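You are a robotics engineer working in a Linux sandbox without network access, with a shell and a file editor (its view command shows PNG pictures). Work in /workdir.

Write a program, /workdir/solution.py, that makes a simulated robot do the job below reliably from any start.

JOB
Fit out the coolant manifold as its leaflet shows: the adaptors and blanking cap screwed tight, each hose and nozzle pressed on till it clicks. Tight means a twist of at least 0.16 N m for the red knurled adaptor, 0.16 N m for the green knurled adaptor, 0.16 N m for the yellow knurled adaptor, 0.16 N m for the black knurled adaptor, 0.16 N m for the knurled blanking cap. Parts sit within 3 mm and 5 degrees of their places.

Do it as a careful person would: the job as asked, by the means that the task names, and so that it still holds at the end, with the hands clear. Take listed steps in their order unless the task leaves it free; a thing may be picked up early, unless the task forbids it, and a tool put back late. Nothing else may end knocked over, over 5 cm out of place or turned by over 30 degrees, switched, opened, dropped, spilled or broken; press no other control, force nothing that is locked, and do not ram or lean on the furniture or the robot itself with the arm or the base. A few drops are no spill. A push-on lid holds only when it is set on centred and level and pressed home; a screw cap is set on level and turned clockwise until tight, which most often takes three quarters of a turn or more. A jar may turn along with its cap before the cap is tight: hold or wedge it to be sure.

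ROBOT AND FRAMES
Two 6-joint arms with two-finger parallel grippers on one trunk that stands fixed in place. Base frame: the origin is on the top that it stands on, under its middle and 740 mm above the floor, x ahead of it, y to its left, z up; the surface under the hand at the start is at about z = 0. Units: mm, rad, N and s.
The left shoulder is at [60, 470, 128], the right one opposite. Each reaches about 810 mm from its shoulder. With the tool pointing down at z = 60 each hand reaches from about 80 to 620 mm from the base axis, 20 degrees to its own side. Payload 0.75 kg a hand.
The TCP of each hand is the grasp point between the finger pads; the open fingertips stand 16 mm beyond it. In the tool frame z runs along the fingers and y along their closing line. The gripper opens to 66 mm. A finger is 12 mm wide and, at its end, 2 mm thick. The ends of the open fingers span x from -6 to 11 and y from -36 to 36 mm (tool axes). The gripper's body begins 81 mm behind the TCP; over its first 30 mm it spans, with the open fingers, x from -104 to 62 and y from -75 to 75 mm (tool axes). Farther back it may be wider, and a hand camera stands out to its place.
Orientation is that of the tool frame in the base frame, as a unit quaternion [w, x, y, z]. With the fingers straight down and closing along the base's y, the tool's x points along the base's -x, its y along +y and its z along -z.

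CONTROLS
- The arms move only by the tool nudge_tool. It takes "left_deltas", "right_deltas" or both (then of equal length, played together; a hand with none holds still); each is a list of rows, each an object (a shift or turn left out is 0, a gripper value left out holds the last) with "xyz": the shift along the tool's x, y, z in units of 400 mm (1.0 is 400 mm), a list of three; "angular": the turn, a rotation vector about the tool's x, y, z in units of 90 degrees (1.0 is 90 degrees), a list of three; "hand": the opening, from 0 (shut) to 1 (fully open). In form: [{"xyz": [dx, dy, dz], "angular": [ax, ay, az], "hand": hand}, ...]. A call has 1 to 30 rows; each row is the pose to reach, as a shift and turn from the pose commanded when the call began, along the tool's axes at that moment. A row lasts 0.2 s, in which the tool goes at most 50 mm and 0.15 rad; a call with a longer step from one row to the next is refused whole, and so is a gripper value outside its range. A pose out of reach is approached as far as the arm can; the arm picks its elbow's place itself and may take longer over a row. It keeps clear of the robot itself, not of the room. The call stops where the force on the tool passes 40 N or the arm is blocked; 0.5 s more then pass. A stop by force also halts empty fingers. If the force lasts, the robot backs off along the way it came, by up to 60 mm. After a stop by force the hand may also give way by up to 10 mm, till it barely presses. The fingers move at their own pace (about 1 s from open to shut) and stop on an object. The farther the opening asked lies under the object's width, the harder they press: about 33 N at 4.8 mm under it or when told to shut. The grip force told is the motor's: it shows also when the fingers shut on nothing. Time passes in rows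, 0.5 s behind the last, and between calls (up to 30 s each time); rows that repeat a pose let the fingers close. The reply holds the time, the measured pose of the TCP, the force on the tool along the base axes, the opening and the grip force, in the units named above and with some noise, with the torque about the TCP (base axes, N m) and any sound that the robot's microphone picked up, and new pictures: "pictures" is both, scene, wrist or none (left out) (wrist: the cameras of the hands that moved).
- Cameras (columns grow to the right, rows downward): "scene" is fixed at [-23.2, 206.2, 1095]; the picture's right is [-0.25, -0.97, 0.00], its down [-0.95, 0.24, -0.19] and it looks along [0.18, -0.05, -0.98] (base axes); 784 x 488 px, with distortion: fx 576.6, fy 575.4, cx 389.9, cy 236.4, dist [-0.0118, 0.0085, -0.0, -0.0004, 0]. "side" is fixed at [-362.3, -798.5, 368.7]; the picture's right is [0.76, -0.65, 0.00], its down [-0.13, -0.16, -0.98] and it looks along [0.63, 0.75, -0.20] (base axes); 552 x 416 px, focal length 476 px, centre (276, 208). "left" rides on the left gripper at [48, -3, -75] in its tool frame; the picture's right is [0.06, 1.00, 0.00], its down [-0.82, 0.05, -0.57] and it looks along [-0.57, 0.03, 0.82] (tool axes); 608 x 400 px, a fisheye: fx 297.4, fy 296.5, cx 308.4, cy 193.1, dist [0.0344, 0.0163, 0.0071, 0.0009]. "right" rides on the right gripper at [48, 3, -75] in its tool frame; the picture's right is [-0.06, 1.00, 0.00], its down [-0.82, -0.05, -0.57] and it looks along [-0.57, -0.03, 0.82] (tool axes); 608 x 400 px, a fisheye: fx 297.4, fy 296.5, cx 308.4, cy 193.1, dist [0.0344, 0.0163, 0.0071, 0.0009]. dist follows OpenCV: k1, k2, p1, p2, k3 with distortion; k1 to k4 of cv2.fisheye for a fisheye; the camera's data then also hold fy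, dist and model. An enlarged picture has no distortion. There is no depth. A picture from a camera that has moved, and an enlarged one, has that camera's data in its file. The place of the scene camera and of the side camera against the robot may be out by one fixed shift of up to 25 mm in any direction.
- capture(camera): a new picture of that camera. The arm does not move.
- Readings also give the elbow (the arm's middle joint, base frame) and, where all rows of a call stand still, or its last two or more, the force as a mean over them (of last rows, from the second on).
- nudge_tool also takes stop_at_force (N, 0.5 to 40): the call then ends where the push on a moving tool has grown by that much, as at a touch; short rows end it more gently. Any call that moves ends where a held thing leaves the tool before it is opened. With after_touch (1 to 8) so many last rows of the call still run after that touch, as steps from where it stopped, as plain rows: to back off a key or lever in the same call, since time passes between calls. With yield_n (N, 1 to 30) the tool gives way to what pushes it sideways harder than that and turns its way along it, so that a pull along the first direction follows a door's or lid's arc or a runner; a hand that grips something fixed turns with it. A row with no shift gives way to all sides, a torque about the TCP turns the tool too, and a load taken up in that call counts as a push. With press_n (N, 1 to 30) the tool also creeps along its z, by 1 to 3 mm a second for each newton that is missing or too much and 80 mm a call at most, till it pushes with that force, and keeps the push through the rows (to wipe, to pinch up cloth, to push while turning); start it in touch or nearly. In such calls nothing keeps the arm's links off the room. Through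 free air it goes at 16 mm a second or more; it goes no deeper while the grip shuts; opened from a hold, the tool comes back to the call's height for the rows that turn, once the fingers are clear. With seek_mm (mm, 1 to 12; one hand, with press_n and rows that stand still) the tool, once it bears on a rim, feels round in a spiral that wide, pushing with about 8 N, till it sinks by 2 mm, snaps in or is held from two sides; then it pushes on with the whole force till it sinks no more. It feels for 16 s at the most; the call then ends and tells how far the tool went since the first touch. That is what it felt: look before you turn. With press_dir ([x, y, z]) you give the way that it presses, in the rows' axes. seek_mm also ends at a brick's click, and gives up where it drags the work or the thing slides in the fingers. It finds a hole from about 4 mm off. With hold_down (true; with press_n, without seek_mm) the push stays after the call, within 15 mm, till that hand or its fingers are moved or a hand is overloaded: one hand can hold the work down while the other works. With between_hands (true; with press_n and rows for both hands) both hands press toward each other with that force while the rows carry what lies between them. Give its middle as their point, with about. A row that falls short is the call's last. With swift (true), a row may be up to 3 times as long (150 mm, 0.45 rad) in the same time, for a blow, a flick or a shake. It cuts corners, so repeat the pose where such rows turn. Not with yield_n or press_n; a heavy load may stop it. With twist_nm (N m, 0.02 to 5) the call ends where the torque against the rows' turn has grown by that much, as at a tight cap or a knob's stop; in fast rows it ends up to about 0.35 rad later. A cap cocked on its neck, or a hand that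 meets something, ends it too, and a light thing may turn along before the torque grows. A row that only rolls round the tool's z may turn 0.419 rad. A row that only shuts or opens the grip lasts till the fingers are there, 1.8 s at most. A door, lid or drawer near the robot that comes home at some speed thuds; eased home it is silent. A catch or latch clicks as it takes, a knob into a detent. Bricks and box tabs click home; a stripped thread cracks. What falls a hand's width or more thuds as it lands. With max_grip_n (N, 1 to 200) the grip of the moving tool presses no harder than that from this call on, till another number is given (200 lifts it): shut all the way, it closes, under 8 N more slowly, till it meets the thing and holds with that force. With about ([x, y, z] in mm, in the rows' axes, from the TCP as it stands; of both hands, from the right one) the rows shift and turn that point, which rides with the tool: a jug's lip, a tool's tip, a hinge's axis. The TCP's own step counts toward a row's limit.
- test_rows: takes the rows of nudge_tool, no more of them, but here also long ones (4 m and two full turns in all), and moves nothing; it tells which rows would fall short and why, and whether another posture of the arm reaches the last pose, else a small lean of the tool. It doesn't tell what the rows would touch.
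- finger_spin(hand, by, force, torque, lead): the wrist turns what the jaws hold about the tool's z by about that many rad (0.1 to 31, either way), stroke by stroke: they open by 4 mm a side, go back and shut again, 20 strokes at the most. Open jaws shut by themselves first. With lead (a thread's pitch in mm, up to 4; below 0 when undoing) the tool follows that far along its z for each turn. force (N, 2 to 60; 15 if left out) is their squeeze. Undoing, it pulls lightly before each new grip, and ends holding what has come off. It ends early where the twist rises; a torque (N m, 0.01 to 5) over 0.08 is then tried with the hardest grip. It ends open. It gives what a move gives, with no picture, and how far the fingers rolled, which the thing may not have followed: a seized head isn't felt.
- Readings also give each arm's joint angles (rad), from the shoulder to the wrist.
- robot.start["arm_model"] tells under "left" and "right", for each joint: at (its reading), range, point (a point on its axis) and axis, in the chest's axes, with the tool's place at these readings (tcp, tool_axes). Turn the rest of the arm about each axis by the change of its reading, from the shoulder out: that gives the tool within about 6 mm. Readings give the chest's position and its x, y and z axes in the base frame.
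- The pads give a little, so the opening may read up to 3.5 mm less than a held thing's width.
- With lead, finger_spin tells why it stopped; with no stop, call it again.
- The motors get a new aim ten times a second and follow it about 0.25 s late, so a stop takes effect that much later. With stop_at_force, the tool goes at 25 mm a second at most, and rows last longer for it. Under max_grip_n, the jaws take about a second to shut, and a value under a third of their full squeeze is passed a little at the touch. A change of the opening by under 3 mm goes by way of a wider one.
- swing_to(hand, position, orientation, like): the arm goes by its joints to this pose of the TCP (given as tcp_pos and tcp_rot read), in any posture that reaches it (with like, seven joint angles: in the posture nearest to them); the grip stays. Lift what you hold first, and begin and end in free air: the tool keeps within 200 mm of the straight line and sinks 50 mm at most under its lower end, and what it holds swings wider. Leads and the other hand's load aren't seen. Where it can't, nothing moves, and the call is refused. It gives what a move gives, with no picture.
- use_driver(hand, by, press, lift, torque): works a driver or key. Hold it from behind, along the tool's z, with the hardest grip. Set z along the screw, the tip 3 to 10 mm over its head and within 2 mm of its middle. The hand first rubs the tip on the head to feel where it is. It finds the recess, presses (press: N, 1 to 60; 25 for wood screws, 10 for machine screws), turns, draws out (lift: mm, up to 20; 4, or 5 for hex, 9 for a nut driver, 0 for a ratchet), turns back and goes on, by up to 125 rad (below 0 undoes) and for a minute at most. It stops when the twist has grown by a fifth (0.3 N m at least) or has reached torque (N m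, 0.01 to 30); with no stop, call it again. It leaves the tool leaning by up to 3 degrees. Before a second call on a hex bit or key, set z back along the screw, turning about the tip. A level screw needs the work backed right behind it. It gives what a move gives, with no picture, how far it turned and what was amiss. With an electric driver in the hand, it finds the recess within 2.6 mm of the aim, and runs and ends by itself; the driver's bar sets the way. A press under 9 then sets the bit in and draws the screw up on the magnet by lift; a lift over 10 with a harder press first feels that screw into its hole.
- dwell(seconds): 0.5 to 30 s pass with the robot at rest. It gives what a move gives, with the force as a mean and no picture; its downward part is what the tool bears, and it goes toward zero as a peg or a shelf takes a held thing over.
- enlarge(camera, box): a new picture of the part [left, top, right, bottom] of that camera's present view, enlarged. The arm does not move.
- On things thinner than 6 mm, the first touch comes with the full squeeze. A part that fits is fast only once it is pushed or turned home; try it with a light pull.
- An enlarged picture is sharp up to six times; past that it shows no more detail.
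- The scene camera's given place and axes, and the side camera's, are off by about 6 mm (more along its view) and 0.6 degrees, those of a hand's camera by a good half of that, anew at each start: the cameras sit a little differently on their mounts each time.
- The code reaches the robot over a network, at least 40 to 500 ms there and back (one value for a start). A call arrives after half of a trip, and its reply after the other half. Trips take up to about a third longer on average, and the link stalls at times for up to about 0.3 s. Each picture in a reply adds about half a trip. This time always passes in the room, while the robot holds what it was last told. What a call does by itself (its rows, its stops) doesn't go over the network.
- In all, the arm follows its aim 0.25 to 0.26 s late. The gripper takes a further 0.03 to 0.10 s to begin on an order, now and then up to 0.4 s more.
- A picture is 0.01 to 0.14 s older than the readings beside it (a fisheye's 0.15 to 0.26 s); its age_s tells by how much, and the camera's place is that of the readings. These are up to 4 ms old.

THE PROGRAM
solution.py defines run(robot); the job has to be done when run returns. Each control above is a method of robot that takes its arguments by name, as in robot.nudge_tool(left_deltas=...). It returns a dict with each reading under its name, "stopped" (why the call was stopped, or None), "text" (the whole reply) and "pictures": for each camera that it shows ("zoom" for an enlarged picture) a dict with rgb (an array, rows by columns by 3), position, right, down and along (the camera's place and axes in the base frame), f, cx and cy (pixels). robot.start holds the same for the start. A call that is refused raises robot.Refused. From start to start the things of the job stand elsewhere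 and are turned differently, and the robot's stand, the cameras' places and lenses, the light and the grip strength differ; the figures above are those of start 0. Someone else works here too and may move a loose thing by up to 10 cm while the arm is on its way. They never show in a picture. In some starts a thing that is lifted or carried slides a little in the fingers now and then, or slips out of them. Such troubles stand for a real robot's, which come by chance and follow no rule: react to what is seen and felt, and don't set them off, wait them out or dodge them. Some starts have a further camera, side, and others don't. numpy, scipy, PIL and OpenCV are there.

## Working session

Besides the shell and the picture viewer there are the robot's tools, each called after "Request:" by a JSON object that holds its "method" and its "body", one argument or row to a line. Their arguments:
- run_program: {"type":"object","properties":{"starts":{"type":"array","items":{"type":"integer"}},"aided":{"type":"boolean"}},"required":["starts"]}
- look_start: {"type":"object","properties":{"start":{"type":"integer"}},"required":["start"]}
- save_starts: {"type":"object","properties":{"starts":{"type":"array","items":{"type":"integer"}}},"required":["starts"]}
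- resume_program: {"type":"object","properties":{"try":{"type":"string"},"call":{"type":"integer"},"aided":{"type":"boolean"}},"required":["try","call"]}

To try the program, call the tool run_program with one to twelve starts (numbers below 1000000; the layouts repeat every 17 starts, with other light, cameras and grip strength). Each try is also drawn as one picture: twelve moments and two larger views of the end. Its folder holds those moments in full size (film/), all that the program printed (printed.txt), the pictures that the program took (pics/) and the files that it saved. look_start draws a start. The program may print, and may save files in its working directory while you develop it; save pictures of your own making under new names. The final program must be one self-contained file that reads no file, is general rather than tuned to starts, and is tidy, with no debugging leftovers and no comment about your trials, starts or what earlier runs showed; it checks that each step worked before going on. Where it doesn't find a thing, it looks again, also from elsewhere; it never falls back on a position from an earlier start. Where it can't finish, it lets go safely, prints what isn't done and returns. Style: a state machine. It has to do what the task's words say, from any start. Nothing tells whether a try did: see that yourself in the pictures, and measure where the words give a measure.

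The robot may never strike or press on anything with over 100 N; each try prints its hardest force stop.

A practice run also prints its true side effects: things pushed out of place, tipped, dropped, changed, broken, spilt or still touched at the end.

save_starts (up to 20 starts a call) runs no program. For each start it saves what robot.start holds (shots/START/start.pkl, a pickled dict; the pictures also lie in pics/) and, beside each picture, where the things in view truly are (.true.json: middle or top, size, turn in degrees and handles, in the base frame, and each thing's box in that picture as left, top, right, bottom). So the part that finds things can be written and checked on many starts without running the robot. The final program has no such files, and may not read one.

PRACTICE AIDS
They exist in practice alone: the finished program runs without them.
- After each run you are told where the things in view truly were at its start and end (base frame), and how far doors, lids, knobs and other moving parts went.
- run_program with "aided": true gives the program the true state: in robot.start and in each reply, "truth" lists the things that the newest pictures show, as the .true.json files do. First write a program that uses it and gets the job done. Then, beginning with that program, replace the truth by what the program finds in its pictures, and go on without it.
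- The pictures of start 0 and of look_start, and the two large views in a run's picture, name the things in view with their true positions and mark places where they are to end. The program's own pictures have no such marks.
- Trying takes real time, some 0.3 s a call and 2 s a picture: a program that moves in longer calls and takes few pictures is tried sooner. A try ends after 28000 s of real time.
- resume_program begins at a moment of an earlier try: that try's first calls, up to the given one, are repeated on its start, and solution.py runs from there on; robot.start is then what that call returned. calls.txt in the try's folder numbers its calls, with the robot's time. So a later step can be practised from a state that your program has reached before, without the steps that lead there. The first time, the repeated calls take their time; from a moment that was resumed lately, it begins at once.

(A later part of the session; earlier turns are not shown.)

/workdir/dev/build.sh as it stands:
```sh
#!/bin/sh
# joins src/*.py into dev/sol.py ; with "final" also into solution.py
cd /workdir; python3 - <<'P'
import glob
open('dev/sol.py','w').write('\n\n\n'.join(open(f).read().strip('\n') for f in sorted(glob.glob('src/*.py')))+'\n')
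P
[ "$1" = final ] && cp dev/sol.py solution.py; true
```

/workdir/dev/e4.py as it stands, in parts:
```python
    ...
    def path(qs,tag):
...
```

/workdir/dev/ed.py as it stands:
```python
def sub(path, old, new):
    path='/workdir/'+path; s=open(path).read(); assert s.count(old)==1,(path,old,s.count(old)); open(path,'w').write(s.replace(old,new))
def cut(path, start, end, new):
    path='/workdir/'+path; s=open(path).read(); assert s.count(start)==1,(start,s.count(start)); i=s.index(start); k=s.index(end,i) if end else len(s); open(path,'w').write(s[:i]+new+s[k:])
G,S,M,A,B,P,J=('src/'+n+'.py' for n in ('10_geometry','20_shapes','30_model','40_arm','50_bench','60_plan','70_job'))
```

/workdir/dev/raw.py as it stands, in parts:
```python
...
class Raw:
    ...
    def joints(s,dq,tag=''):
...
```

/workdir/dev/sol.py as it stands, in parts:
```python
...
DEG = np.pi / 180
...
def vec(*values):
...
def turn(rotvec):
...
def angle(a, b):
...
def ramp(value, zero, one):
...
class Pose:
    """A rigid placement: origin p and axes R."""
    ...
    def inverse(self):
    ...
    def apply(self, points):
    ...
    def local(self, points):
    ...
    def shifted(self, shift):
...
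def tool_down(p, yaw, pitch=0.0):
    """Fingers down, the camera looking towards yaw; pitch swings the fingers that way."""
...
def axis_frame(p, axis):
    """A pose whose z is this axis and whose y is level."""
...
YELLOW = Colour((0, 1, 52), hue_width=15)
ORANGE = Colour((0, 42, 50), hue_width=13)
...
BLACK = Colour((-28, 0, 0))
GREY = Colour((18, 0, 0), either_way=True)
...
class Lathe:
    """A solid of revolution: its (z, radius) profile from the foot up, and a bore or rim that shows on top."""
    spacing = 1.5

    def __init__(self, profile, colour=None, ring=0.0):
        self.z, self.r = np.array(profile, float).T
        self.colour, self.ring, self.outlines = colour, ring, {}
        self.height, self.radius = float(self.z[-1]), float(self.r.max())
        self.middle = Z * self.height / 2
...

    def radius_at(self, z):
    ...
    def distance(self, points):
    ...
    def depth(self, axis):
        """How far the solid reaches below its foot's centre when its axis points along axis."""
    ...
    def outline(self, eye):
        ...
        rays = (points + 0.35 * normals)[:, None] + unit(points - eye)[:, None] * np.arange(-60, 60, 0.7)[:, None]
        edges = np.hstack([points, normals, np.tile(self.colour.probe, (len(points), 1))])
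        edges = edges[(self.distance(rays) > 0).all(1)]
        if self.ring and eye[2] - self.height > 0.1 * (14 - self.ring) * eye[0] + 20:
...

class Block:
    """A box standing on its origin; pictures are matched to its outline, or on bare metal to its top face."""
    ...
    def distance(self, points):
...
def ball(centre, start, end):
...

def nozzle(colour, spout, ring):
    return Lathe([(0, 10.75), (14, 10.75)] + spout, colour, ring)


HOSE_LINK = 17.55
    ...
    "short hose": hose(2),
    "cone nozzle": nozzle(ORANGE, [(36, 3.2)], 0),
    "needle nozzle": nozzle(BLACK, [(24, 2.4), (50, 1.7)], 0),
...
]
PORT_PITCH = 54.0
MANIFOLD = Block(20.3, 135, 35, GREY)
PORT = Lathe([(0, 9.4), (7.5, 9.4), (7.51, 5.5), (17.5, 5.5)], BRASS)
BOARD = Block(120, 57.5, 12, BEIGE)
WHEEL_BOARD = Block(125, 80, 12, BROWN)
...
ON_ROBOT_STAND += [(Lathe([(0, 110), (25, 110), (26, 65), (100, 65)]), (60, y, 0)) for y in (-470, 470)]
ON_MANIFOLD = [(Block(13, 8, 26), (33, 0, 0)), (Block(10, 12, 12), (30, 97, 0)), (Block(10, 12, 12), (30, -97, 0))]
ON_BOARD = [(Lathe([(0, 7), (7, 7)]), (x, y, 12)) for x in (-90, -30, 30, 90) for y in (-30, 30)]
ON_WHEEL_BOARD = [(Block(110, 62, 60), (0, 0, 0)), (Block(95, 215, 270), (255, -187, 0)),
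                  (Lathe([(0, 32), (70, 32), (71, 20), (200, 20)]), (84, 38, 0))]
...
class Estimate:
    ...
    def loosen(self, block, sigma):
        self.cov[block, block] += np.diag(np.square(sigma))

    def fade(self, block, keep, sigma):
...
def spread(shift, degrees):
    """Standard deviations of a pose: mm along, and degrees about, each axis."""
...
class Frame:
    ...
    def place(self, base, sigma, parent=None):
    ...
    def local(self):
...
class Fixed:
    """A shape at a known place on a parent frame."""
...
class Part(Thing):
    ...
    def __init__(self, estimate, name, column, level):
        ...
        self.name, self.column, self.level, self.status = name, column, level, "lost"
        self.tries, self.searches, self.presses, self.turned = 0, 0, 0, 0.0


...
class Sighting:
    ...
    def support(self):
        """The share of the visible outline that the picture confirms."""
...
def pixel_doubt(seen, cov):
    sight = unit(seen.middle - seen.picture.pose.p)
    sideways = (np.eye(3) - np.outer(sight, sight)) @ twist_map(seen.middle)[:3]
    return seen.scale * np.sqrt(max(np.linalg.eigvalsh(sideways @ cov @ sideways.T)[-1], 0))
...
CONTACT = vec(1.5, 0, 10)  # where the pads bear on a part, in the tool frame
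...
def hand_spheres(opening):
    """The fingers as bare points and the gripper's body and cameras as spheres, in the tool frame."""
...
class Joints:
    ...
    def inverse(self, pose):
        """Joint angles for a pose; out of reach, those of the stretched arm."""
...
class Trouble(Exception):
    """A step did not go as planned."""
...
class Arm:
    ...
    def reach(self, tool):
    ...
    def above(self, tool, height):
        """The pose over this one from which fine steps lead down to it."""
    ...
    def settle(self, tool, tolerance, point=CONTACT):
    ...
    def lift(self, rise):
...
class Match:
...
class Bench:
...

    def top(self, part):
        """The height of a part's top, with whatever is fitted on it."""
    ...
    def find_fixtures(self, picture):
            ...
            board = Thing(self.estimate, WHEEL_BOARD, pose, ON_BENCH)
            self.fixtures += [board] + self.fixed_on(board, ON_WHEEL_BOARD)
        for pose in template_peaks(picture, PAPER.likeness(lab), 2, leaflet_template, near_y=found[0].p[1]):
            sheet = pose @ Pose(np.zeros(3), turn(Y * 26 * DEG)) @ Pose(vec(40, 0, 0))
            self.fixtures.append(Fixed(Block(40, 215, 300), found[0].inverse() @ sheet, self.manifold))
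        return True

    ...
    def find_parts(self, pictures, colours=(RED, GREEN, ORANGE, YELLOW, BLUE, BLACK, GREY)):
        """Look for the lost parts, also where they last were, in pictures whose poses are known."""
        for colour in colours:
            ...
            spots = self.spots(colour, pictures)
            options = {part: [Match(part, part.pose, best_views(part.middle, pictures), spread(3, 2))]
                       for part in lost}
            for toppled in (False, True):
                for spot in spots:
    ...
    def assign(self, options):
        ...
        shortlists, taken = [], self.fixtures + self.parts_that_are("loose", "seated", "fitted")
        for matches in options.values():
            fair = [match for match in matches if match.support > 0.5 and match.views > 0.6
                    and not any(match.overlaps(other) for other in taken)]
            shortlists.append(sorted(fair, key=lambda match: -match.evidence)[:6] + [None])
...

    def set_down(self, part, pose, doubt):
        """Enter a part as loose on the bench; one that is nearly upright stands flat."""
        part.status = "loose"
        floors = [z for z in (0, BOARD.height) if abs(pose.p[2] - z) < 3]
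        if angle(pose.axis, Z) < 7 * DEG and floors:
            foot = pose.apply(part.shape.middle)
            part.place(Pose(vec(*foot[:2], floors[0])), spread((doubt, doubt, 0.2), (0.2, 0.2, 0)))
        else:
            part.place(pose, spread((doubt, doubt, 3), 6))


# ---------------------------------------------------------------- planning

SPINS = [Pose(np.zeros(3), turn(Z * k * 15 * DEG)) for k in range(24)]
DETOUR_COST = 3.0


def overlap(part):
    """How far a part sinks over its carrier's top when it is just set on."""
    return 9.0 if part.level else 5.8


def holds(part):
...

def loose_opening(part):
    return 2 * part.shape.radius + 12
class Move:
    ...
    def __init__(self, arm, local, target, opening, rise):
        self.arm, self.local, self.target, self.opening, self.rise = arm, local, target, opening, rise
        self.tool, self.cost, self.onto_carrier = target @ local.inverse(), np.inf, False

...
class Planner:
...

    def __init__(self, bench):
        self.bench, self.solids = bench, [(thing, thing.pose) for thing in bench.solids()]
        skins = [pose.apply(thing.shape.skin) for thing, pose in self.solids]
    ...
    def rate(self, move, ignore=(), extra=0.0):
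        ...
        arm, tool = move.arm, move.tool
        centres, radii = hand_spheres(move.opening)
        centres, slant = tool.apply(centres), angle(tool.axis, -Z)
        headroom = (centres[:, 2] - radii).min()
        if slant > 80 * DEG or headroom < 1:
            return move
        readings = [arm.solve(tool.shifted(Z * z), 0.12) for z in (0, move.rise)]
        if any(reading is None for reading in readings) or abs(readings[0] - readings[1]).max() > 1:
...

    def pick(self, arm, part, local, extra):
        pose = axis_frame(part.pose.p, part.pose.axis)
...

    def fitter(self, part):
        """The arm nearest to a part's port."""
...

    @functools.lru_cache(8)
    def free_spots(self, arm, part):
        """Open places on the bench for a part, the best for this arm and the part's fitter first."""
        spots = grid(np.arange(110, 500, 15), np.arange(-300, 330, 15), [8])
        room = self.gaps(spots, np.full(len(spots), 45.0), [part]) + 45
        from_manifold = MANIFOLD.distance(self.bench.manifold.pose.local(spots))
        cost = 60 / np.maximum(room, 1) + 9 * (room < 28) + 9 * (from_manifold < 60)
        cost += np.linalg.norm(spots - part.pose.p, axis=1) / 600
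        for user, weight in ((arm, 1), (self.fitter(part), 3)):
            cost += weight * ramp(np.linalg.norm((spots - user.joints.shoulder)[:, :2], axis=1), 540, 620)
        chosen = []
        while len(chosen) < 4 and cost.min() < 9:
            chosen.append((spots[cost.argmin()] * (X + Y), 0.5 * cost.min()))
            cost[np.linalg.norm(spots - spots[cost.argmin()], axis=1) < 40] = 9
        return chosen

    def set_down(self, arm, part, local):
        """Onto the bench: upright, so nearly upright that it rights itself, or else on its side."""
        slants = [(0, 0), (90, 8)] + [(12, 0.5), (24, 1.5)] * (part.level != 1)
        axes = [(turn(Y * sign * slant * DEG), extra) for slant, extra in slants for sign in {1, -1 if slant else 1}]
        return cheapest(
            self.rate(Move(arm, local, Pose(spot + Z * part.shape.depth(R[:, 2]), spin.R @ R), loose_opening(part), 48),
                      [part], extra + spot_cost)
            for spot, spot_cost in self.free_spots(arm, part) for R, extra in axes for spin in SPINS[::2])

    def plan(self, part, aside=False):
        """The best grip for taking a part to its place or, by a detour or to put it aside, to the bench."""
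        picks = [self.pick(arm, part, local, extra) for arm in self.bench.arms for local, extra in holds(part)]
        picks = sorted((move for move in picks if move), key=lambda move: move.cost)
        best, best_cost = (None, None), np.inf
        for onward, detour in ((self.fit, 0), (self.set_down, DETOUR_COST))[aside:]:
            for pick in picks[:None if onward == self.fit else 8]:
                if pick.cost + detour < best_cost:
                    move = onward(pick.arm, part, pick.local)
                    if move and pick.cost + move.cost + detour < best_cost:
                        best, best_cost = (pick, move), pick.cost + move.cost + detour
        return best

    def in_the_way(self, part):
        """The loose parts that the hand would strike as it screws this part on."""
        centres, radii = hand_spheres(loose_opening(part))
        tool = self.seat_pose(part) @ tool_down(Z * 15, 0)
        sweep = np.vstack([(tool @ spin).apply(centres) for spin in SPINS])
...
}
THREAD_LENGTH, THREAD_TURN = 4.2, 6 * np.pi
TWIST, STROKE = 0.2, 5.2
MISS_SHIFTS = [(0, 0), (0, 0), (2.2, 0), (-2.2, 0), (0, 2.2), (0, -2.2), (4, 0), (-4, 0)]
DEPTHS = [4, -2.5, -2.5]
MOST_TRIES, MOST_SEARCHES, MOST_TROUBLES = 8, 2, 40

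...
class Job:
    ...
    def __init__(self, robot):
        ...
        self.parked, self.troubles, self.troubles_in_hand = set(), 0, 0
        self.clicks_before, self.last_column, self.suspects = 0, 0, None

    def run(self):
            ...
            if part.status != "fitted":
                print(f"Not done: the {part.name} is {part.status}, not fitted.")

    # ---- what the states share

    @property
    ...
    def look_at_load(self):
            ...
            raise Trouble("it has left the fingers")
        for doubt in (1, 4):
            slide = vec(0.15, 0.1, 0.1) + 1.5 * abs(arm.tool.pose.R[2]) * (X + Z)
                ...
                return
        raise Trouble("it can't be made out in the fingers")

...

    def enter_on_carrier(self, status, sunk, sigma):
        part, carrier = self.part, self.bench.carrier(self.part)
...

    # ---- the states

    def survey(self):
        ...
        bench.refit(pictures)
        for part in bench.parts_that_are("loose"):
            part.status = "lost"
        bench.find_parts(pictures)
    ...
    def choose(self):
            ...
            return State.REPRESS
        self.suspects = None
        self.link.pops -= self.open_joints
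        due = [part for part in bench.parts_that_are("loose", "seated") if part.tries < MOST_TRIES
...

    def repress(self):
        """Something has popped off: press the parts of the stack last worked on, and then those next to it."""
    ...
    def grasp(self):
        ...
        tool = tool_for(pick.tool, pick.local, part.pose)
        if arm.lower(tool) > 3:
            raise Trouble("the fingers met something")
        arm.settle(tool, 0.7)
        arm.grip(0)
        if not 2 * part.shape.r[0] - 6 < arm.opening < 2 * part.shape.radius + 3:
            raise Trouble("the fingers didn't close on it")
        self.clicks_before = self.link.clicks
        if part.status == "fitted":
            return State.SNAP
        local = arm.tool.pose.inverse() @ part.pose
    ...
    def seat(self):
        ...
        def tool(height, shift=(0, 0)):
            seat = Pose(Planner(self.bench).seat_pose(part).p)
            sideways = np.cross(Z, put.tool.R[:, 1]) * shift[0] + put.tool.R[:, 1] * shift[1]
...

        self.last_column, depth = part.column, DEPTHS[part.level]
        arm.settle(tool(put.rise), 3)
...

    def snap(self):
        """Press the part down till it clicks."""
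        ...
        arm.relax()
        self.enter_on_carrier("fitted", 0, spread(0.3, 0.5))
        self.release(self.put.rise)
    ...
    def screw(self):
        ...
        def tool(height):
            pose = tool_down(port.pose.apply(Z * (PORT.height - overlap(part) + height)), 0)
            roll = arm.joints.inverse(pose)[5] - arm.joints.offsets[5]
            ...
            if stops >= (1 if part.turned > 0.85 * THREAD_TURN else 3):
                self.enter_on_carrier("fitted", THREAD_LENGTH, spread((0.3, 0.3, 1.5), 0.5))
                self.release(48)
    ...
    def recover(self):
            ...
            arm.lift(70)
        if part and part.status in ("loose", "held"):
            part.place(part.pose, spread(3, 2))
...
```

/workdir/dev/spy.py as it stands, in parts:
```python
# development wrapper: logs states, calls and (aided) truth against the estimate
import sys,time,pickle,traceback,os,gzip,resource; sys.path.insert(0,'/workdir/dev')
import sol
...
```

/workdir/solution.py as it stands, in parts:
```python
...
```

View /workdir/v/b.png

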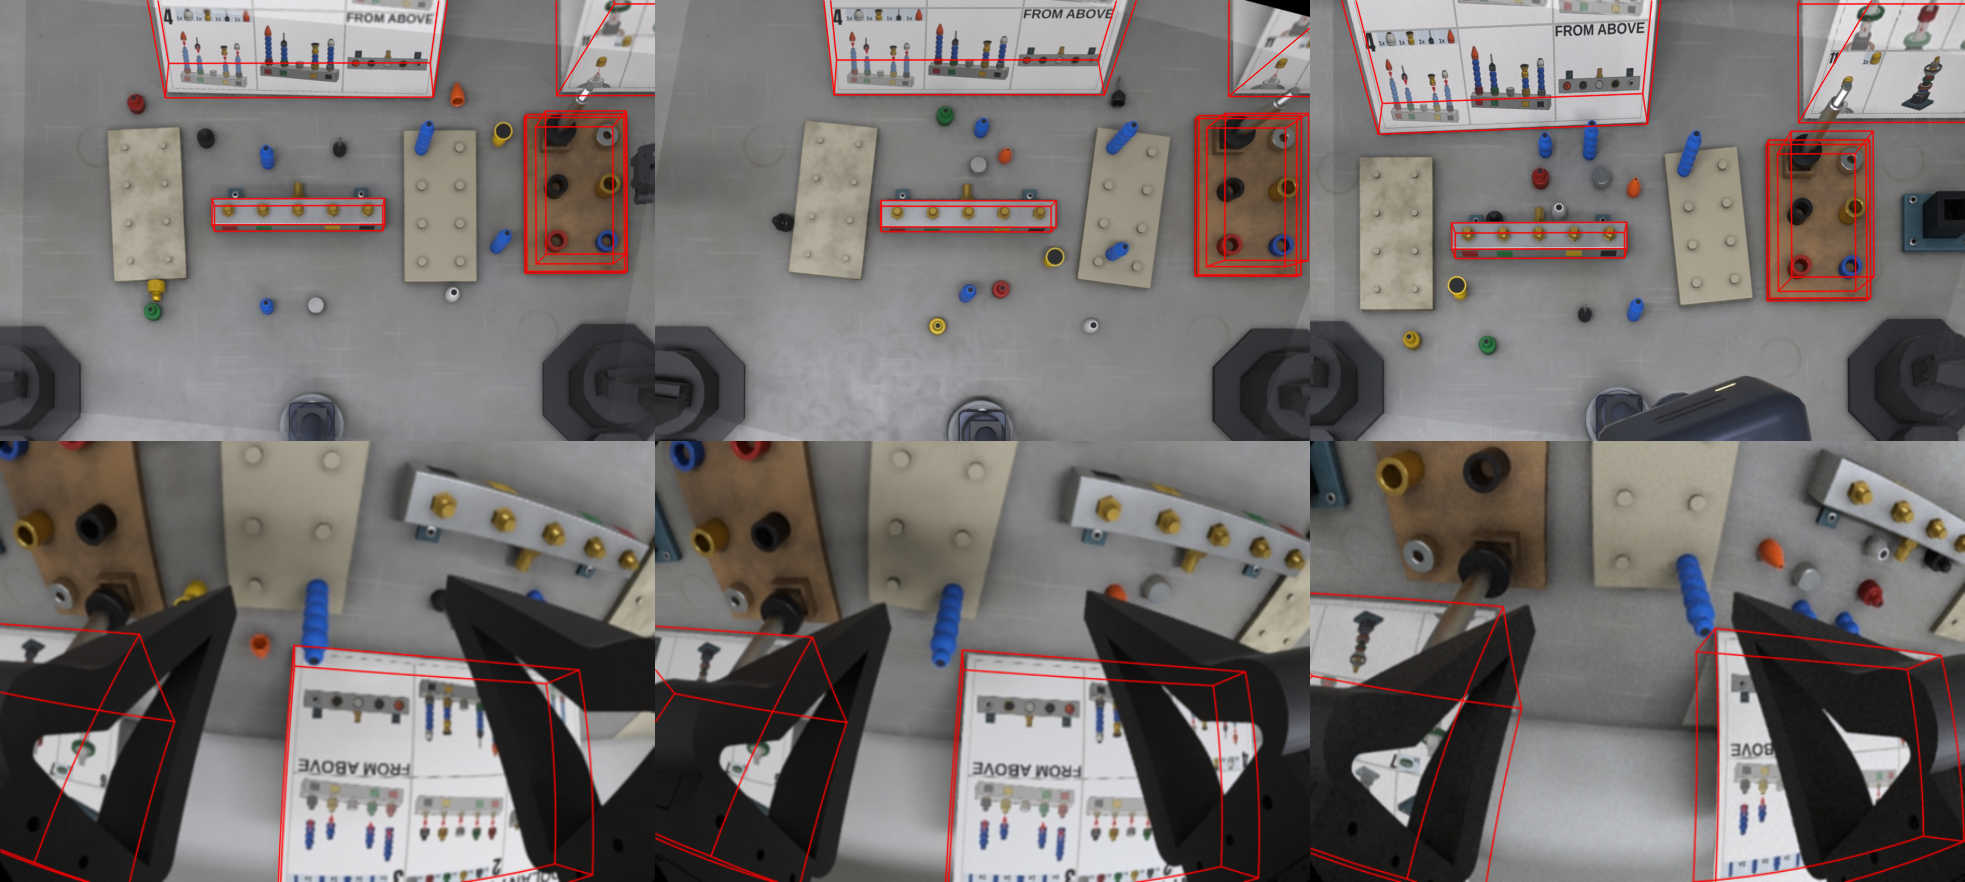

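```bash
cd /workdir; cat > /tmp/e.py <<'P'
import sys; sys.path.insert(0,'/workdir/dev')
from ed import *
# shapes
sub(S,'''    """A solid of revolution: its (z, radius) profile from the foot up, and a bore or rim that shows on top."""
    spacing = 1.5

    def __init__(self, profile, colour=None, ring=0.0):
        self.z, self.r = np.array(profile, float).T
        self.colour, self.ring, self.outlines = colour, ring, {}
''','''    """A solid of revolution: its (z, radius) profile from the foot up, and a bore or rim that shows on top."""
    spacing = 1.5

    def __init__(self, profile, colour=None, ring=0.0, steel_from=np.inf):
        self.z, self.r = np.array(profile, float).T
        self.colour, self.ring, self.steel_from, self.outlines = colour, ring, steel_from, {}
''')
sub(S,'''        edges = np.hstack([points, normals, np.tile(self.colour.probe, (len(points), 1))])
        edges = edges[''','''        edges = np.hstack([points, normals, np.where(z[:, None] > self.steel_from, GREY.probe, self.colour.probe)])
        edges = edges[''')
sub(S,'''def nozzle(colour, spout, ring):
    return Lathe([(0, 10.75), (14, 10.75)] + spout, colour, ring)
''','''def nozzle(colour, spout, **details):
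    return Lathe([(0, 10.75), (14, 10.75)] + spout, colour, **details)
''')
cut(S,'    "cone nozzle"','}','''    "cone nozzle": nozzle(ORANGE, [(36, 3.2)]),
    "needle nozzle": nozzle(BLACK, [(24, 2.4), (24.01, 2), (50, 2)], steel_from=24),
    "flare nozzle": nozzle(YELLOW, [(19.5, 6.9), (36, 14)], ring=11.4),
    "stub nozzle": nozzle(GREY, [(24, 6.9)], ring=4.4),
''')
sub(S,"(Block(10, 12, 12), (30, 97, 0)), (Block(10, 12, 12), (30, -97, 0))]","(Block(12, 11, 6), (32, 100, 0)), (Block(12, 11, 6), (32, -100, 0))]")
cut(S,"ON_WHEEL_BOARD = ",None,'''ON_WHEEL_BOARD = [(Block(110, 62, 60), (0, 0, 0)), (Lathe([(0, 32), (70, 32), (71, 20), (200, 20)]), (84, 38, 0))]
SHEET = Block(40, 215, 300)  # a leaflet on its stand, placed from the middle of its front edge
SHEET_LEAN = Pose(np.zeros(3), turn(Y * 26 * DEG)) @ Pose(vec(40, 0, 0))
WHEEL_SHEET_EDGE = Pose(vec(155, -187, 0))
''')
sub(S,"PORT_PITCH = 54.0\n","PORT_PITCH = 54.0\nTHREAD_LENGTH, THREAD_TURN = 4.2, 6 * np.pi\n")
sub(J,"THREAD_LENGTH, THREAD_TURN = 4.2, 6 * np.pi\n","")
sub(B,'''            self.fixtures += [board] + self.fixed_on(board, ON_WHEEL_BOARD)
''','''            self.fixtures += [board, Fixed(SHEET, WHEEL_SHEET_EDGE @ SHEET_LEAN, board)]
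            self.fixtures += self.fixed_on(board, ON_WHEEL_BOARD)
''')
cut(B,"            sheet = pose @","        return True","            self.fixtures.append(Fixed(SHEET, found[0].inverse() @ pose @ SHEET_LEAN, self.manifold))\n")
# model
sub(M,'''        self.cov[block, block] += np.diag(np.square(sigma))
''','''        """Add doubt: a standard deviation for each unknown, or rows that each move several together."""
        self.cov[block, block] += np.diag(np.square(sigma)) if np.ndim(sigma) == 1 else sigma.T @ sigma
''')
sub(M,'''        self.tries, self.searches, self.presses, self.turned = 0, 0, 0, 0.0
''','''        self.tries, self.searches, self.turned = 0, 0, 0.0
        self.overlap = 9.0 if level else 5.8  # how far it sinks over its carrier's top when it is just set on
''')
# bench
sub(B,'''    def top(self, part):''','''    def is_due(self, part):
        return part.level == 0 or self.carrier(part).status == "fitted"

    def seat(self, part, screwed=0.0):
        """A part's pose on its carrier, in the carrier's frame."""
        return Pose(Z * (self.carrier(part).shape.height - part.overlap - screwed))

    def seat_pose(self, part):
        return self.carrier(part).pose @ self.seat(part)

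    def as_fitted(self, part):
        """A part's shape at the place where it is to end."""
        if part.level:
            return Fixed(part.shape, self.seat(part), self.as_fitted(self.carrier(part)))
        return Fixed(part.shape, self.seat(part, THREAD_LENGTH), self.carrier(part))

    def top(self, part):''')
sub(B,'''        """Look for the lost parts, also where they last were, in pictures whose poses are known."""''',
'''        """Look for the lost parts, also where they last were and on their carriers."""''')
cut(B,"            options = {part: [Match","            for toppled in",'''            options = {part: [Match(part, pose, best_views(pose.apply(part.shape.middle), pictures), spread(3, 3))
                              for pose in [part.pose] + [self.seat_pose(part)] * (part.tries > 0)] for part in lost}
''')
sub(B,'''        for matches in options.values():
            fair = [match for match in matches if match.support > 0.5 and match.views > 0.6
                    and not any(match.overlaps(other) for other in taken)]''','''        for part, matches in options.items():
            fair = [match for match in matches if match.support > 0.5 and match.views > 0.6
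                    and not any(match.overlaps(other) for other in taken if other is not self.carrier(part))]''')
cut(B,"    def set_down(self, part, pose, doubt):",None,'''    def set_down(self, part, pose, doubt):
        """Enter a part as standing free; one that is nearly upright stands flat, or sits on its carrier."""
        part.status, upright = "loose", angle(pose.axis, Z) < 7 * DEG
        floors = [z for z in (0, BOARD.height) if abs(pose.p[2] - z) < 3]
        if upright and floors:
            foot = pose.apply(part.shape.middle)
            part.place(Pose(vec(*foot[:2], floors[0])), spread((doubt, doubt, 0.2), (0.2, 0.2, 0)))
        elif upright and self.is_due(part) and np.linalg.norm(pose.p - self.seat_pose(part).p + 2 * Z) < 5:
            self.set_on(part)
        else:
            sunk = max(part.shape.depth(pose.axis) - pose.p[2], 0)
            part.place(pose.shifted(Z * sunk), spread((doubt, doubt, 1.5), 6))

    def set_on(self, part):
        part.status, part.turned = "seated", 0.0
        part.place(self.seat(part), spread(1, 2), self.carrier(part))

    def fit_on(self, part):
        screwed = 0.0 if part.level else THREAD_LENGTH
        part.status = "fitted"
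        part.place(self.seat(part, screwed), spread((0.3, 0.3, 0.3 + screwed / 4), 0.5), self.carrier(part))
''')
# planner
cut(P,"def overlap(part):","def loose_opening",'''class Hold:
    """A way for a part to sit between the fingers: gripped at a height, its axis leaning against the tool's."""

    def __init__(self, part, height, lean, cost):
        self.local = Pose(CONTACT, turn(Y * (np.pi + lean))) @ Pose(-Z * height)
        self.width, self.cost = 2 * part.shape.radius_at(height), cost
        self.firm = self.width > 20


def holds(part):
    """Collars are gripped for choice; in a tight corner an adaptor can be taken by its ball."""
    if part.level == 1:
        heights = [(10, 0), (7 + HOSE_LINK, 0.25), (7 + 2 * HOSE_LINK, 0.5)][:int(part.shape.height / 26)]
    else:
        heights = [(10, 0), (12.5, 0.25), (15, 0.8)] + [(27, 1)] * ("adaptor" in part.name)
    slant = angle(part.pose.axis, Z)
    return [Hold(part, height, lean, cost) for height, cost in heights
            for lean in np.arange(-135, 136, 15) * DEG if abs(abs(lean) - slant) < 65 * DEG]


''')
sub(P,"self.cost, self.onto_carrier = target @ local.inverse(), np.inf, False","self.cost, self.onto_carrier, self.hold = target @ local.inverse(), np.inf, False, None")
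sub(P,'''    def __init__(self, bench):
        self.bench, self.solids = bench, [(thing, thing.pose) for thing in bench.solids()]''','''    def __init__(self, bench, to_come=()):
        self.bench, self.solids = bench, [(thing, thing.pose) for thing in bench.solids() + list(to_come)]''')
sub(P,'''        centres, radii = hand_spheres(move.opening)
        centres, slant = tool.apply(centres), angle(tool.axis, -Z)
        headroom = (centres[:, 2] - radii).min()
        if slant > 80 * DEG or headroom < 1:
            return move
''','''        centres, radii = hand_spheres(move.opening)
        centres, slant = tool.apply(centres), np.arccos(np.clip(-tool.axis[2], -1, 1))
        headroom = (centres[:, 2] - radii).min()
        if slant > 80 * DEG or headroom < 1:
            return move
''')
cut(P,"    def pick(self, arm","    def fitter(self",'''    def pick(self, arm, part, hold):
        """The best turn of the hand round a part, and the best opening, for taking it in this hold."""
        pose, top = axis_frame(part.pose.p, part.pose.axis), self.bench.top(part)
        moves = [Move(arm, hold.local, pose @ spin, width + room, 0) for spin in SPINS for room in (20, 10)
                 for width in {2 * part.shape.radius, hold.width if not hold.firm else 2 * part.shape.radius}]
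        for move in moves:
            move.rise, move.hold = max(50, top + 34 - move.tool.p[2]), hold
        return cheapest(self.rate(move, extra=hold.cost) for move in moves)

    def picks(self, part):
        """The ways to take a part, the best first."""
        moves = [self.pick(arm, part, hold) for arm in self.bench.arms for hold in holds(part)]
        return sorted((move for move in moves if move), key=lambda move: move.cost)

    def regrip(self, part):
        """The best grip on a part that sits on its carrier, with the shut fingers clear of the rest of the stack."""
        centres, radii = hand_spheres(2 * part.shape.r[0] - 3)
        return cheapest(move for move in self.picks(part)
                        if self.gaps(move.tool.apply(centres), radii, [part]).min() > 2)

    def fit(self, arm, part, local):
        """Onto the carrier; a hand that leans far can't be steered finely."""
        seat, steep = self.bench.seat_pose(part), 6 * ramp(angle(local.axis, -Z), 50 * DEG, 60 * DEG)
        move = cheapest(self.rate(Move(arm, local, seat @ spin, loose_opening(part), 48), [part], steep)
                        for spin in SPINS)
        if move:
            move.onto_carrier = True
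        return move

''')
cut(P,"    def set_down(self, arm","    def in_the_way",'''    @functools.lru_cache(8)
    def resting_places(self, arm, part):
        """Poses on the bench with their costs: upright, so nearly upright that the part rights itself, or lying."""
        shape, places = part.shape, []
        tilts = [(0, 0)] + [(12, 0.5), (24, 1.5)] * (part.level != 1)
        lying = LYING_SLANTS.get(part.name, 90) * DEG
        for (spot, spot_cost), spin in itertools.product(self.free_spots(arm, part), SPINS[::2]):
            for slant, cost in [(tilt * DEG, cost) for tilt, cost in tilts] + [(lying, None)]:
                axis = spin.R @ turn(Y * slant)[:, 2]
                pose = Pose(spot - axis * (X + Y) * shape.height / 2 + Z * shape.depth(axis), spin.R @ turn(Y * slant))
                cost = self.lying_cost(part, pose) if cost is None else cost
                if cost < np.inf:
                    places += [(each, cost + spot_cost) for each in [pose, pose @ SPINS[12]][:1 + (slant > 0)]]
        return places

    def lying_cost(self, part, pose):
        """What it would cost to take a part that lies so in a hold that can stand it up."""
        if self.gaps(pose.apply(part.shape.skin), np.zeros(len(part.shape.skin)), [part]).min() < 12:
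            return np.inf
        leans = (60, 75) if part.level == 2 else (45,)
        moves = [Move(self.fitter(part), Hold(part, 10, sign * lean * DEG, 0).local, pose @ spin, loose_opening(part), 50)
                 for lean in leans for sign in (-1, 1) for spin in SPINS[::12]]
        return DETOUR_COST + min(self.rate(move, [part]).cost for move in moves)

    def set_down(self, arm, part, local):
        return cheapest(self.rate(Move(arm, local, pose, loose_opening(part), 48), [part], cost)
                        for pose, cost in self.resting_places(arm, part))

    def plan(self, part, aside=False):
        """The best grip for taking a part to its place or, by a detour or to put it aside, to the bench."""
        picks, best, best_cost = self.picks(part), (None, None), np.inf
        for onward, detour in ((self.fit, 0), (self.set_down, DETOUR_COST))[aside:]:
            tried = set()
            for pick in picks:
                kind = pick.arm, round(angle(pick.local.axis, X) / DEG), pick.local.axis[2] > 0
                if pick.cost + detour < best_cost and (kind not in tried if detour else pick.hold.firm):
                    tried.add(kind)
                    move = onward(pick.arm, part, pick.local)
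                    if move and pick.cost + move.cost + detour < best_cost:
                        best, best_cost = (pick, move), pick.cost + move.cost + detour
        return best

    def gets_hemmed_in(self, part):
        """Whether a part beside the manifold will be much harder to take by the time that its turn comes."""
        bench = self.bench
        if MANIFOLD.distance(bench.manifold.pose.local(part.middle)) > 50:
            return False
        to_come = [bench.as_fitted(other) for other in bench.parts.values()
                   if other.status != "fitted" and other.level <= part.level and other is not part]
        now, later = (min((move.cost for move in planner.picks(part)), default=np.inf)
                      for planner in (self, Planner(bench, to_come)))
        return later > max(now + 0.7, 2.5)

''')
sub(P,"tool = self.seat_pose(part) @ tool_down","tool = self.bench.seat_pose(part) @ tool_down")
sub(P,"DETOUR_COST = 3.0\n",'DETOUR_COST = 3.0\nLYING_SLANTS = {"cone nozzle": 109, "needle nozzle": 104, "stub nozzle": 111, "flare nozzle": 82}\n')
# job
sub(J,"DEPTHS = [4, -2.5, -2.5]\n","")
cut(J,"        for doubt in (1, 4):","        raise Trouble(\"it can't be made",'''        slide = np.r_[arm.tool.pose.R[2] * (X + Z), 0, 0, 0]
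        swing = 1.5 * DEG * np.r_[np.cross(Y, part.local.p - CONTACT), Y]
        for doubt in (1, 5):
            self.bench.estimate.loosen(part.block, doubt * np.array([slide, swing]))
            self.bench.estimate.loosen(part.block, doubt * spread(0.1, (0.3, 0.3, 0)))
            if support(self.look(), part)[1] > 0.45:
                return
''')
cut(J,"    def enter_on_carrier(","    # ---- the states","")
cut(J,"        self.suspects = None\n        self.link.pops","    def repress",'''        self.unclicked += max(self.open_joints, 0)
        self.link.pops -= self.open_joints
        self.suspects = None
        movable = [part for part in bench.parts_that_are("loose", "seated") if part.tries < MOST_TRIES]
        due = [part for part in movable if bench.is_due(part)]
        if not due:
            return State.FINISH
        part = min(due, key=lambda part: (part.level, part.tries // 4, bench.seat_pose(part).p[2] // 8,
                                          part.shape.height * (part.level == 1), planner.fitter(part).name))
        if part.status == "seated":
            part.tries += 1
            self.part, self.pick = part, planner.regrip(part) if part.level else None
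            self.put = self.pick
            return State.APPROACH if self.pick else State.CHOOSE if part.level else State.SCREW
        others = sorted((other for other in movable if other is not part and other.status == "loose"),
                        key=lambda other: np.linalg.norm(other.middle - part.middle))
        early = [other for other in others if other.tries < 2 and planner.gets_hemmed_in(other)]
        in_the_way = planner.in_the_way(part) if part.level == 0 else []
        neighbours = [other for other in others if np.linalg.norm(other.middle - part.middle) < 90]
        for candidate in early + ([other for other in others if other in in_the_way] if in_the_way
                                  else [part] + neighbours):
            self.pick, self.put = planner.plan(candidate, aside=candidate is not part)
            if self.pick:
                self.part = candidate
                candidate.tries += 1
                return State.APPROACH
        part.tries += 1
        return State.CHOOSE

''')
sub(J,"self.clicks_before, self.last_column, self.suspects = 0, 0, None","self.clicks_before, self.last_column, self.suspects, self.unclicked = 0, 0, None, 0")
sub(J,'''is {part.status}, not fitted.")
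''','''is {part.status}, not fitted.")
        if self.unclicked + max(self.open_joints, 0):
            print("Not done: a hose or a nozzle is in its place, but wasn't heard to click on for good.")
''')
sub(J,"        if arm.lower(tool) > 3:\n","        if all(arm.lower(tool) > 3 for _ in range(2)):\n")
sub(J,"if not 2 * part.shape.r[0] - 6 < arm.opening","if not pick.hold.width - 6 < arm.opening")
sub(J,'''        if part.status == "fitted":
            return State.SNAP''','''        if part.status != "loose":
            return State.SNAP''')
cut(J,"            seat = Pose(Planner","            sideways =","            seat = Pose(self.bench.seat_pose(part).p)\n")
cut(J,"        self.last_column, depth","    def snap(",'''        def lower(shift):
            return arm.lower(tool(-4, shift), part.local.p, unsteered=part.overlap + 4) - 4

        self.last_column = part.column
        arm.settle(tool(put.rise), 3)
        for shift in MISS_SHIFTS:
            arm.settle(arm.above(tool(0), part.overlap + 14), 2)
            self.look_at_load()
            arm.settle(arm.above(tool(0, shift), part.overlap + 12), 0.6, part.local.p)
            if lower(shift) < 0.6 * part.overlap or self.link.clicks > self.clicks_before:
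                break
            low = arm.tool.pose.p[2]
            arm.lift(27)
            if part.level == 0 and arm.tool.pose.p[2] < low + 13:  # the thread holds it already
                lower(shift)
                break
        else:
            raise Trouble("it won't go over its carrier")
        if part.level:
            return State.SNAP
        self.bench.set_on(part)
        self.release(put.rise)
        return State.VERIFY

''')
sub(J,'''self.enter_on_carrier("fitted", 0, spread(0.3, 0.5))''',"self.bench.fit_on(part)")
sub(J,'''self.enter_on_carrier("fitted", THREAD_LENGTH, spread((0.3, 0.3, 1.5), 0.5))''',"self.bench.fit_on(part)")
sub(J,"PORT.height - overlap(part) + height","PORT.height - part.overlap + height")
sub(J,'''if part and part.status in ("loose", "held"):''','''if part and part.status != "fitted":''')
sub(J,'''        for part in bench.parts_that_are("loose"):
            part.status = "lost"''','''        for part in bench.parts_that_are("loose"):
            part.status = "lost"''')
P
python3 /tmp/e.py && dev/build.sh && grep -n "overlap(" dev/sol.py
cat > dev/sim.py <<'P'
# plays the whole job on a surveyed bench with perfect execution, to test the planner: sim.py LAYOUT...
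import sys,time; sys.path.insert(0,'/workdir/dev')
import spy,sol; from sol import *
class L: clicks=pops=0
def refresh(b):
    for p in b.parts.values(): p.overlap=9.0 if p.level else 5.8
    w=[t for t in b.fixtures if t.shape is WHEEL_BOARD][0]
    keep=[t for t in b.fixtures if not(isinstance(t,Fixed) and (t.parent is w or t.parent is b.manifold and t.shape.height<100))]
    b.fixtures=keep+b.fixed_on(b.manifold,ON_MANIFOLD)+b.fixed_on(w,ON_WHEEL_BOARD)+[Fixed(SHEET,WHEEL_SHEET_EDGE@SHEET_LEAN,w)]
def play(b,tag,verbose=False):
    job=Job.__new__(Job); job.link=L(); job.bench=b; job.suspects=None; job.unclicked=0; out=[]; t0=time.time(); worst=0
    for p in b.parts.values(): p.searches=9
    for step in range(80):
        t1=time.process_time(); st=job.choose(); worst=max(worst,time.process_time()-t1)
        if st is State.FINISH: break
        if st is State.CHOOSE: out.append('noplan'); continue
        p,k,u=job.part,job.pick,job.put; a=k.arm; lean=np.arctan2(-k.local.axis[0],-k.local.axis[2])/DEG
        a.joints.reading=a.reach(tool_down(vec(270,450*a.side,300),0)); a.opening=k.opening
        r1=Planner(b).route(a,a.reach(k.tool.shifted(Z*k.rise)))
        p.place(k.local,np.zeros(6),a.tool); p.status='held'; a.joints.reading=a.reach(k.tool.shifted(Z*k.rise)); a.opening=k.hold.width
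        r2=Planner(b).route(a,a.reach(u.tool.shifted(Z*u.rise)),p)
        sl=angle(u.target.axis,Z)/DEG
        if verbose or not u.onto_carrier or k.cost>3 or u.cost>3 or r1 is None or r2 is None:
            out.append(f"{p.name} {a.name[0]} l{lean:.0f} h{np.linalg.norm(k.local.p-CONTACT):.0f} {k.cost:.1f}+{u.cost:.1f} "+('fit' if u.onto_carrier else f'to{u.target.p[:2].round()}t{sl:.0f}')+' NOROUTE1'*(r1 is None)+' NOROUTE2'*(r2 is None))
        if u.onto_carrier: b.fit_on(p); job.link.clicks+=p.level>0
        else: b.set_down(p,Pose(u.target.p*(X+Y)) if sl<45 else u.target,1)
        if u.onto_carrier and p.level==2:
            h=b.carrier(p); g=Planner(b).regrip(h)
            if not g or g.cost>3: out.append(f'regrip {h.name} {g and round(g.cost,1)}')
    print(tag,'%.0fs worst %.0f'%(time.time()-t0,worst),'LEFT '+str([p.name for p in b.parts.values() if p.status!='fitted']) if len(b.parts_that_are('fitted'))<13 else '','; '.join(out),flush=True)
if __name__=='__main__':
    for s in map(int,sys.argv[1:]):
        b,truth=spy.load(f'/workdir/benches/b{s}.gz'); refresh(b); play(b,s,len(sys.argv)==2)
P
export OMP_NUM_THREADS=1 OPENBLAS_NUM_THREADS=1; (python3 dev/sim.py 0 1 2 3 4 5 6 7 8 > /tmp/a.txt 2>&1 &  python3 dev/sim.py 9 10 11 12 13 14 15 16 > /tmp/b.txt 2>&1; wait); cat /tmp/a.txt /tmp/b.txt
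```

```text
Still running in the background as job /tmp/bash_jobs.1000/668f0f342f95 (pid 5611).
```

```bash
cat /tmp/a.txt /tmp/b.txt
```

```text
0 30s worst 3  flare nozzle l l-0 h10 0.8+0.7 fit NOROUTE2
1 26s worst 3  long hose r l90 h25 1.1+6.4 to[ 180. -184.]t90
2 59s worst 12  stub nozzle r l-0 h12 3.6+1.2 to[245.  15.]t0
3 65s worst 6  stub nozzle l l-30 h10 2.5+1.9 fit NOROUTE2
4 82s worst 10  stub nozzle r l-15 h10 2.2+1.2 fit NOROUTE2; cone nozzle r l-0 h10 0.9+1.4 to[200. -45.]t0
5 89s worst 8  longest hose r l-0 h25 1.1+1.2 to[245. -30.]t0; stub nozzle r l-120 h10 1.0+6.0 to[ 170. -289.]t111; stub nozzle r l-60 h10 2.8+3.3 to[ 169. -298.]t12; cone nozzle r l-0 h10 0.9+1.4 to[200. -30.]t0
6 173s worst 17  flare nozzle r l-45 h10 1.7+2.2 fit NOROUTE2
7 38s worst 7  
9 108s worst 18  medium hose r l90 h25 1.1+6.5 to[140. -71.]t90; stub nozzle r l-75 h10 2.1+4.5 to[ 110. -280.]t24
10 26s worst 2  flare nozzle r l-0 h10 1.4+0.7 fit NOROUTE1; cone nozzle r l120 h10 1.0+6.3 to[191. -60.]t109; cone nozzle l l-60 h10 2.7+3.3 to[187. -42.]t12 NOROUTE1 NOROUTE2
11 63s worst 12  stub nozzle l l15 h10 1.9+1.6 to[185. 135.]t0; black adaptor l l-0 h15 3.9+0.7 fit; flare nozzle l l-0 h10 0.9+0.7 fit NOROUTE1
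12 26s worst 2  red adaptor l l-60 h10 2.9+3.4 to[200. 147.]t12; short hose r l-90 h10 1.5+6.3 to[ 170. -278.]t90
13 54s worst 6  needle nozzle r l120 h10 2.0+6.2 to[200. -69.]t104; needle nozzle r l75 h10 1.6+4.5 to[191. -50.]t24
14 90s worst 15  stub nozzle r l-0 h12 1.8+1.2 to[215.  30.]t0; yellow adaptor l l-15 h15 4.3+1.0 fit; longest hose l l45 h25 3.2+2.2 fit; flare nozzle l l-30 h10 1.7+1.6 fit NOROUTE2; cone nozzle r l-0 h10 0.9+1.3 to[200. -30.]t0
15 49s worst 9  
16 74s worst 12  
```

```bash
cd /workdir; sleep 20; tail -2 /tmp/a.txt; ps aux | grep sim.py | head -3; export OMP_NUM_THREADS=1 OPENBLAS_NUM_THREADS=1; timeout 200 python3 -m cProfile -s tottime dev/sim.py 3 | head -24 | cut -c1-200
```

```text
6 173s worst 17  flare nozzle r l-45 h10 1.7+2.2 fit NOROUTE2
7 38s worst 7  
agent     5656  0.0  0.0   4320  2672 ?        S    04:57   0:00 grep sim.py
3 70s worst 6  red adaptor l l15 h10 1.2+1.0 fit; green adaptor l l-0 h10 0.9+0.7 fit; blanking cap l l-0 h10 0.9+0.7 fit; yellow adaptor l l15 h10 1.2+1.0 fit; black adaptor r l-0 h10 0.9+0.7 fit; sh
         30055315 function calls (30001060 primitive calls) in 70.025 seconds

   Ordered by: internal time

   ncalls  tottime  percall  cumtime  percall filename:lineno(function)
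  2680258   21.517    0.000   21.517    0.000 {method 'reduce' of 'numpy.ufunc' objects}
    46784   17.812    0.000   47.523    0.001 sol.py:1379(gaps)
   904084    4.252    0.000    4.252    0.000 {Rodrigues}
   317381    3.648    0.000    5.024    0.000 sol.py:190(distance)
   184348    3.247    0.000    6.668    0.000 sol.py:781(inverse)
   109328    1.942    0.000   66.248    0.001 sol.py:1390(rate)
   396509    1.197    0.000    1.197    0.000 sol.py:96(local)
   412335    1.080    0.000    1.313    0.000 sol.py:83(__matmul__)
    54629    0.884    0.000    2.756    0.000 sol.py:767(chain)
   494439    0.776    0.000    0.776    0.000 _methods.py:98(_clip)
   184036    0.726    0.000   10.590    0.000 sol.py:875(solve)
   320950    0.670    0.000    0.670    0.000 {built-in method numpy._core._multiarray_umath.interp}
  1659680    0.655    0.000    0.655    0.000 {built-in method numpy.array}
    79128    0.600    0.000    1.688    0.000 sol.py:255(distance)
   293364    0.563    0.000    0.738    0.000 sol.py:90(inverse)
   121093    0.498    0.000    0.498    0.000 sol.py:93(apply)
   200575    0.484    0.000    1.747    0.000 sol.py:102(moved)
    46625    0.457    0.000    3.826    0.000 sol.py:798(link_spheres)
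```

```bash
tail -1 /tmp/a.txt | cut -c1-900
```

```text
8 102s worst 13  needle nozzle r l30 h12 3.0+1.7 fit NOROUTE2
```

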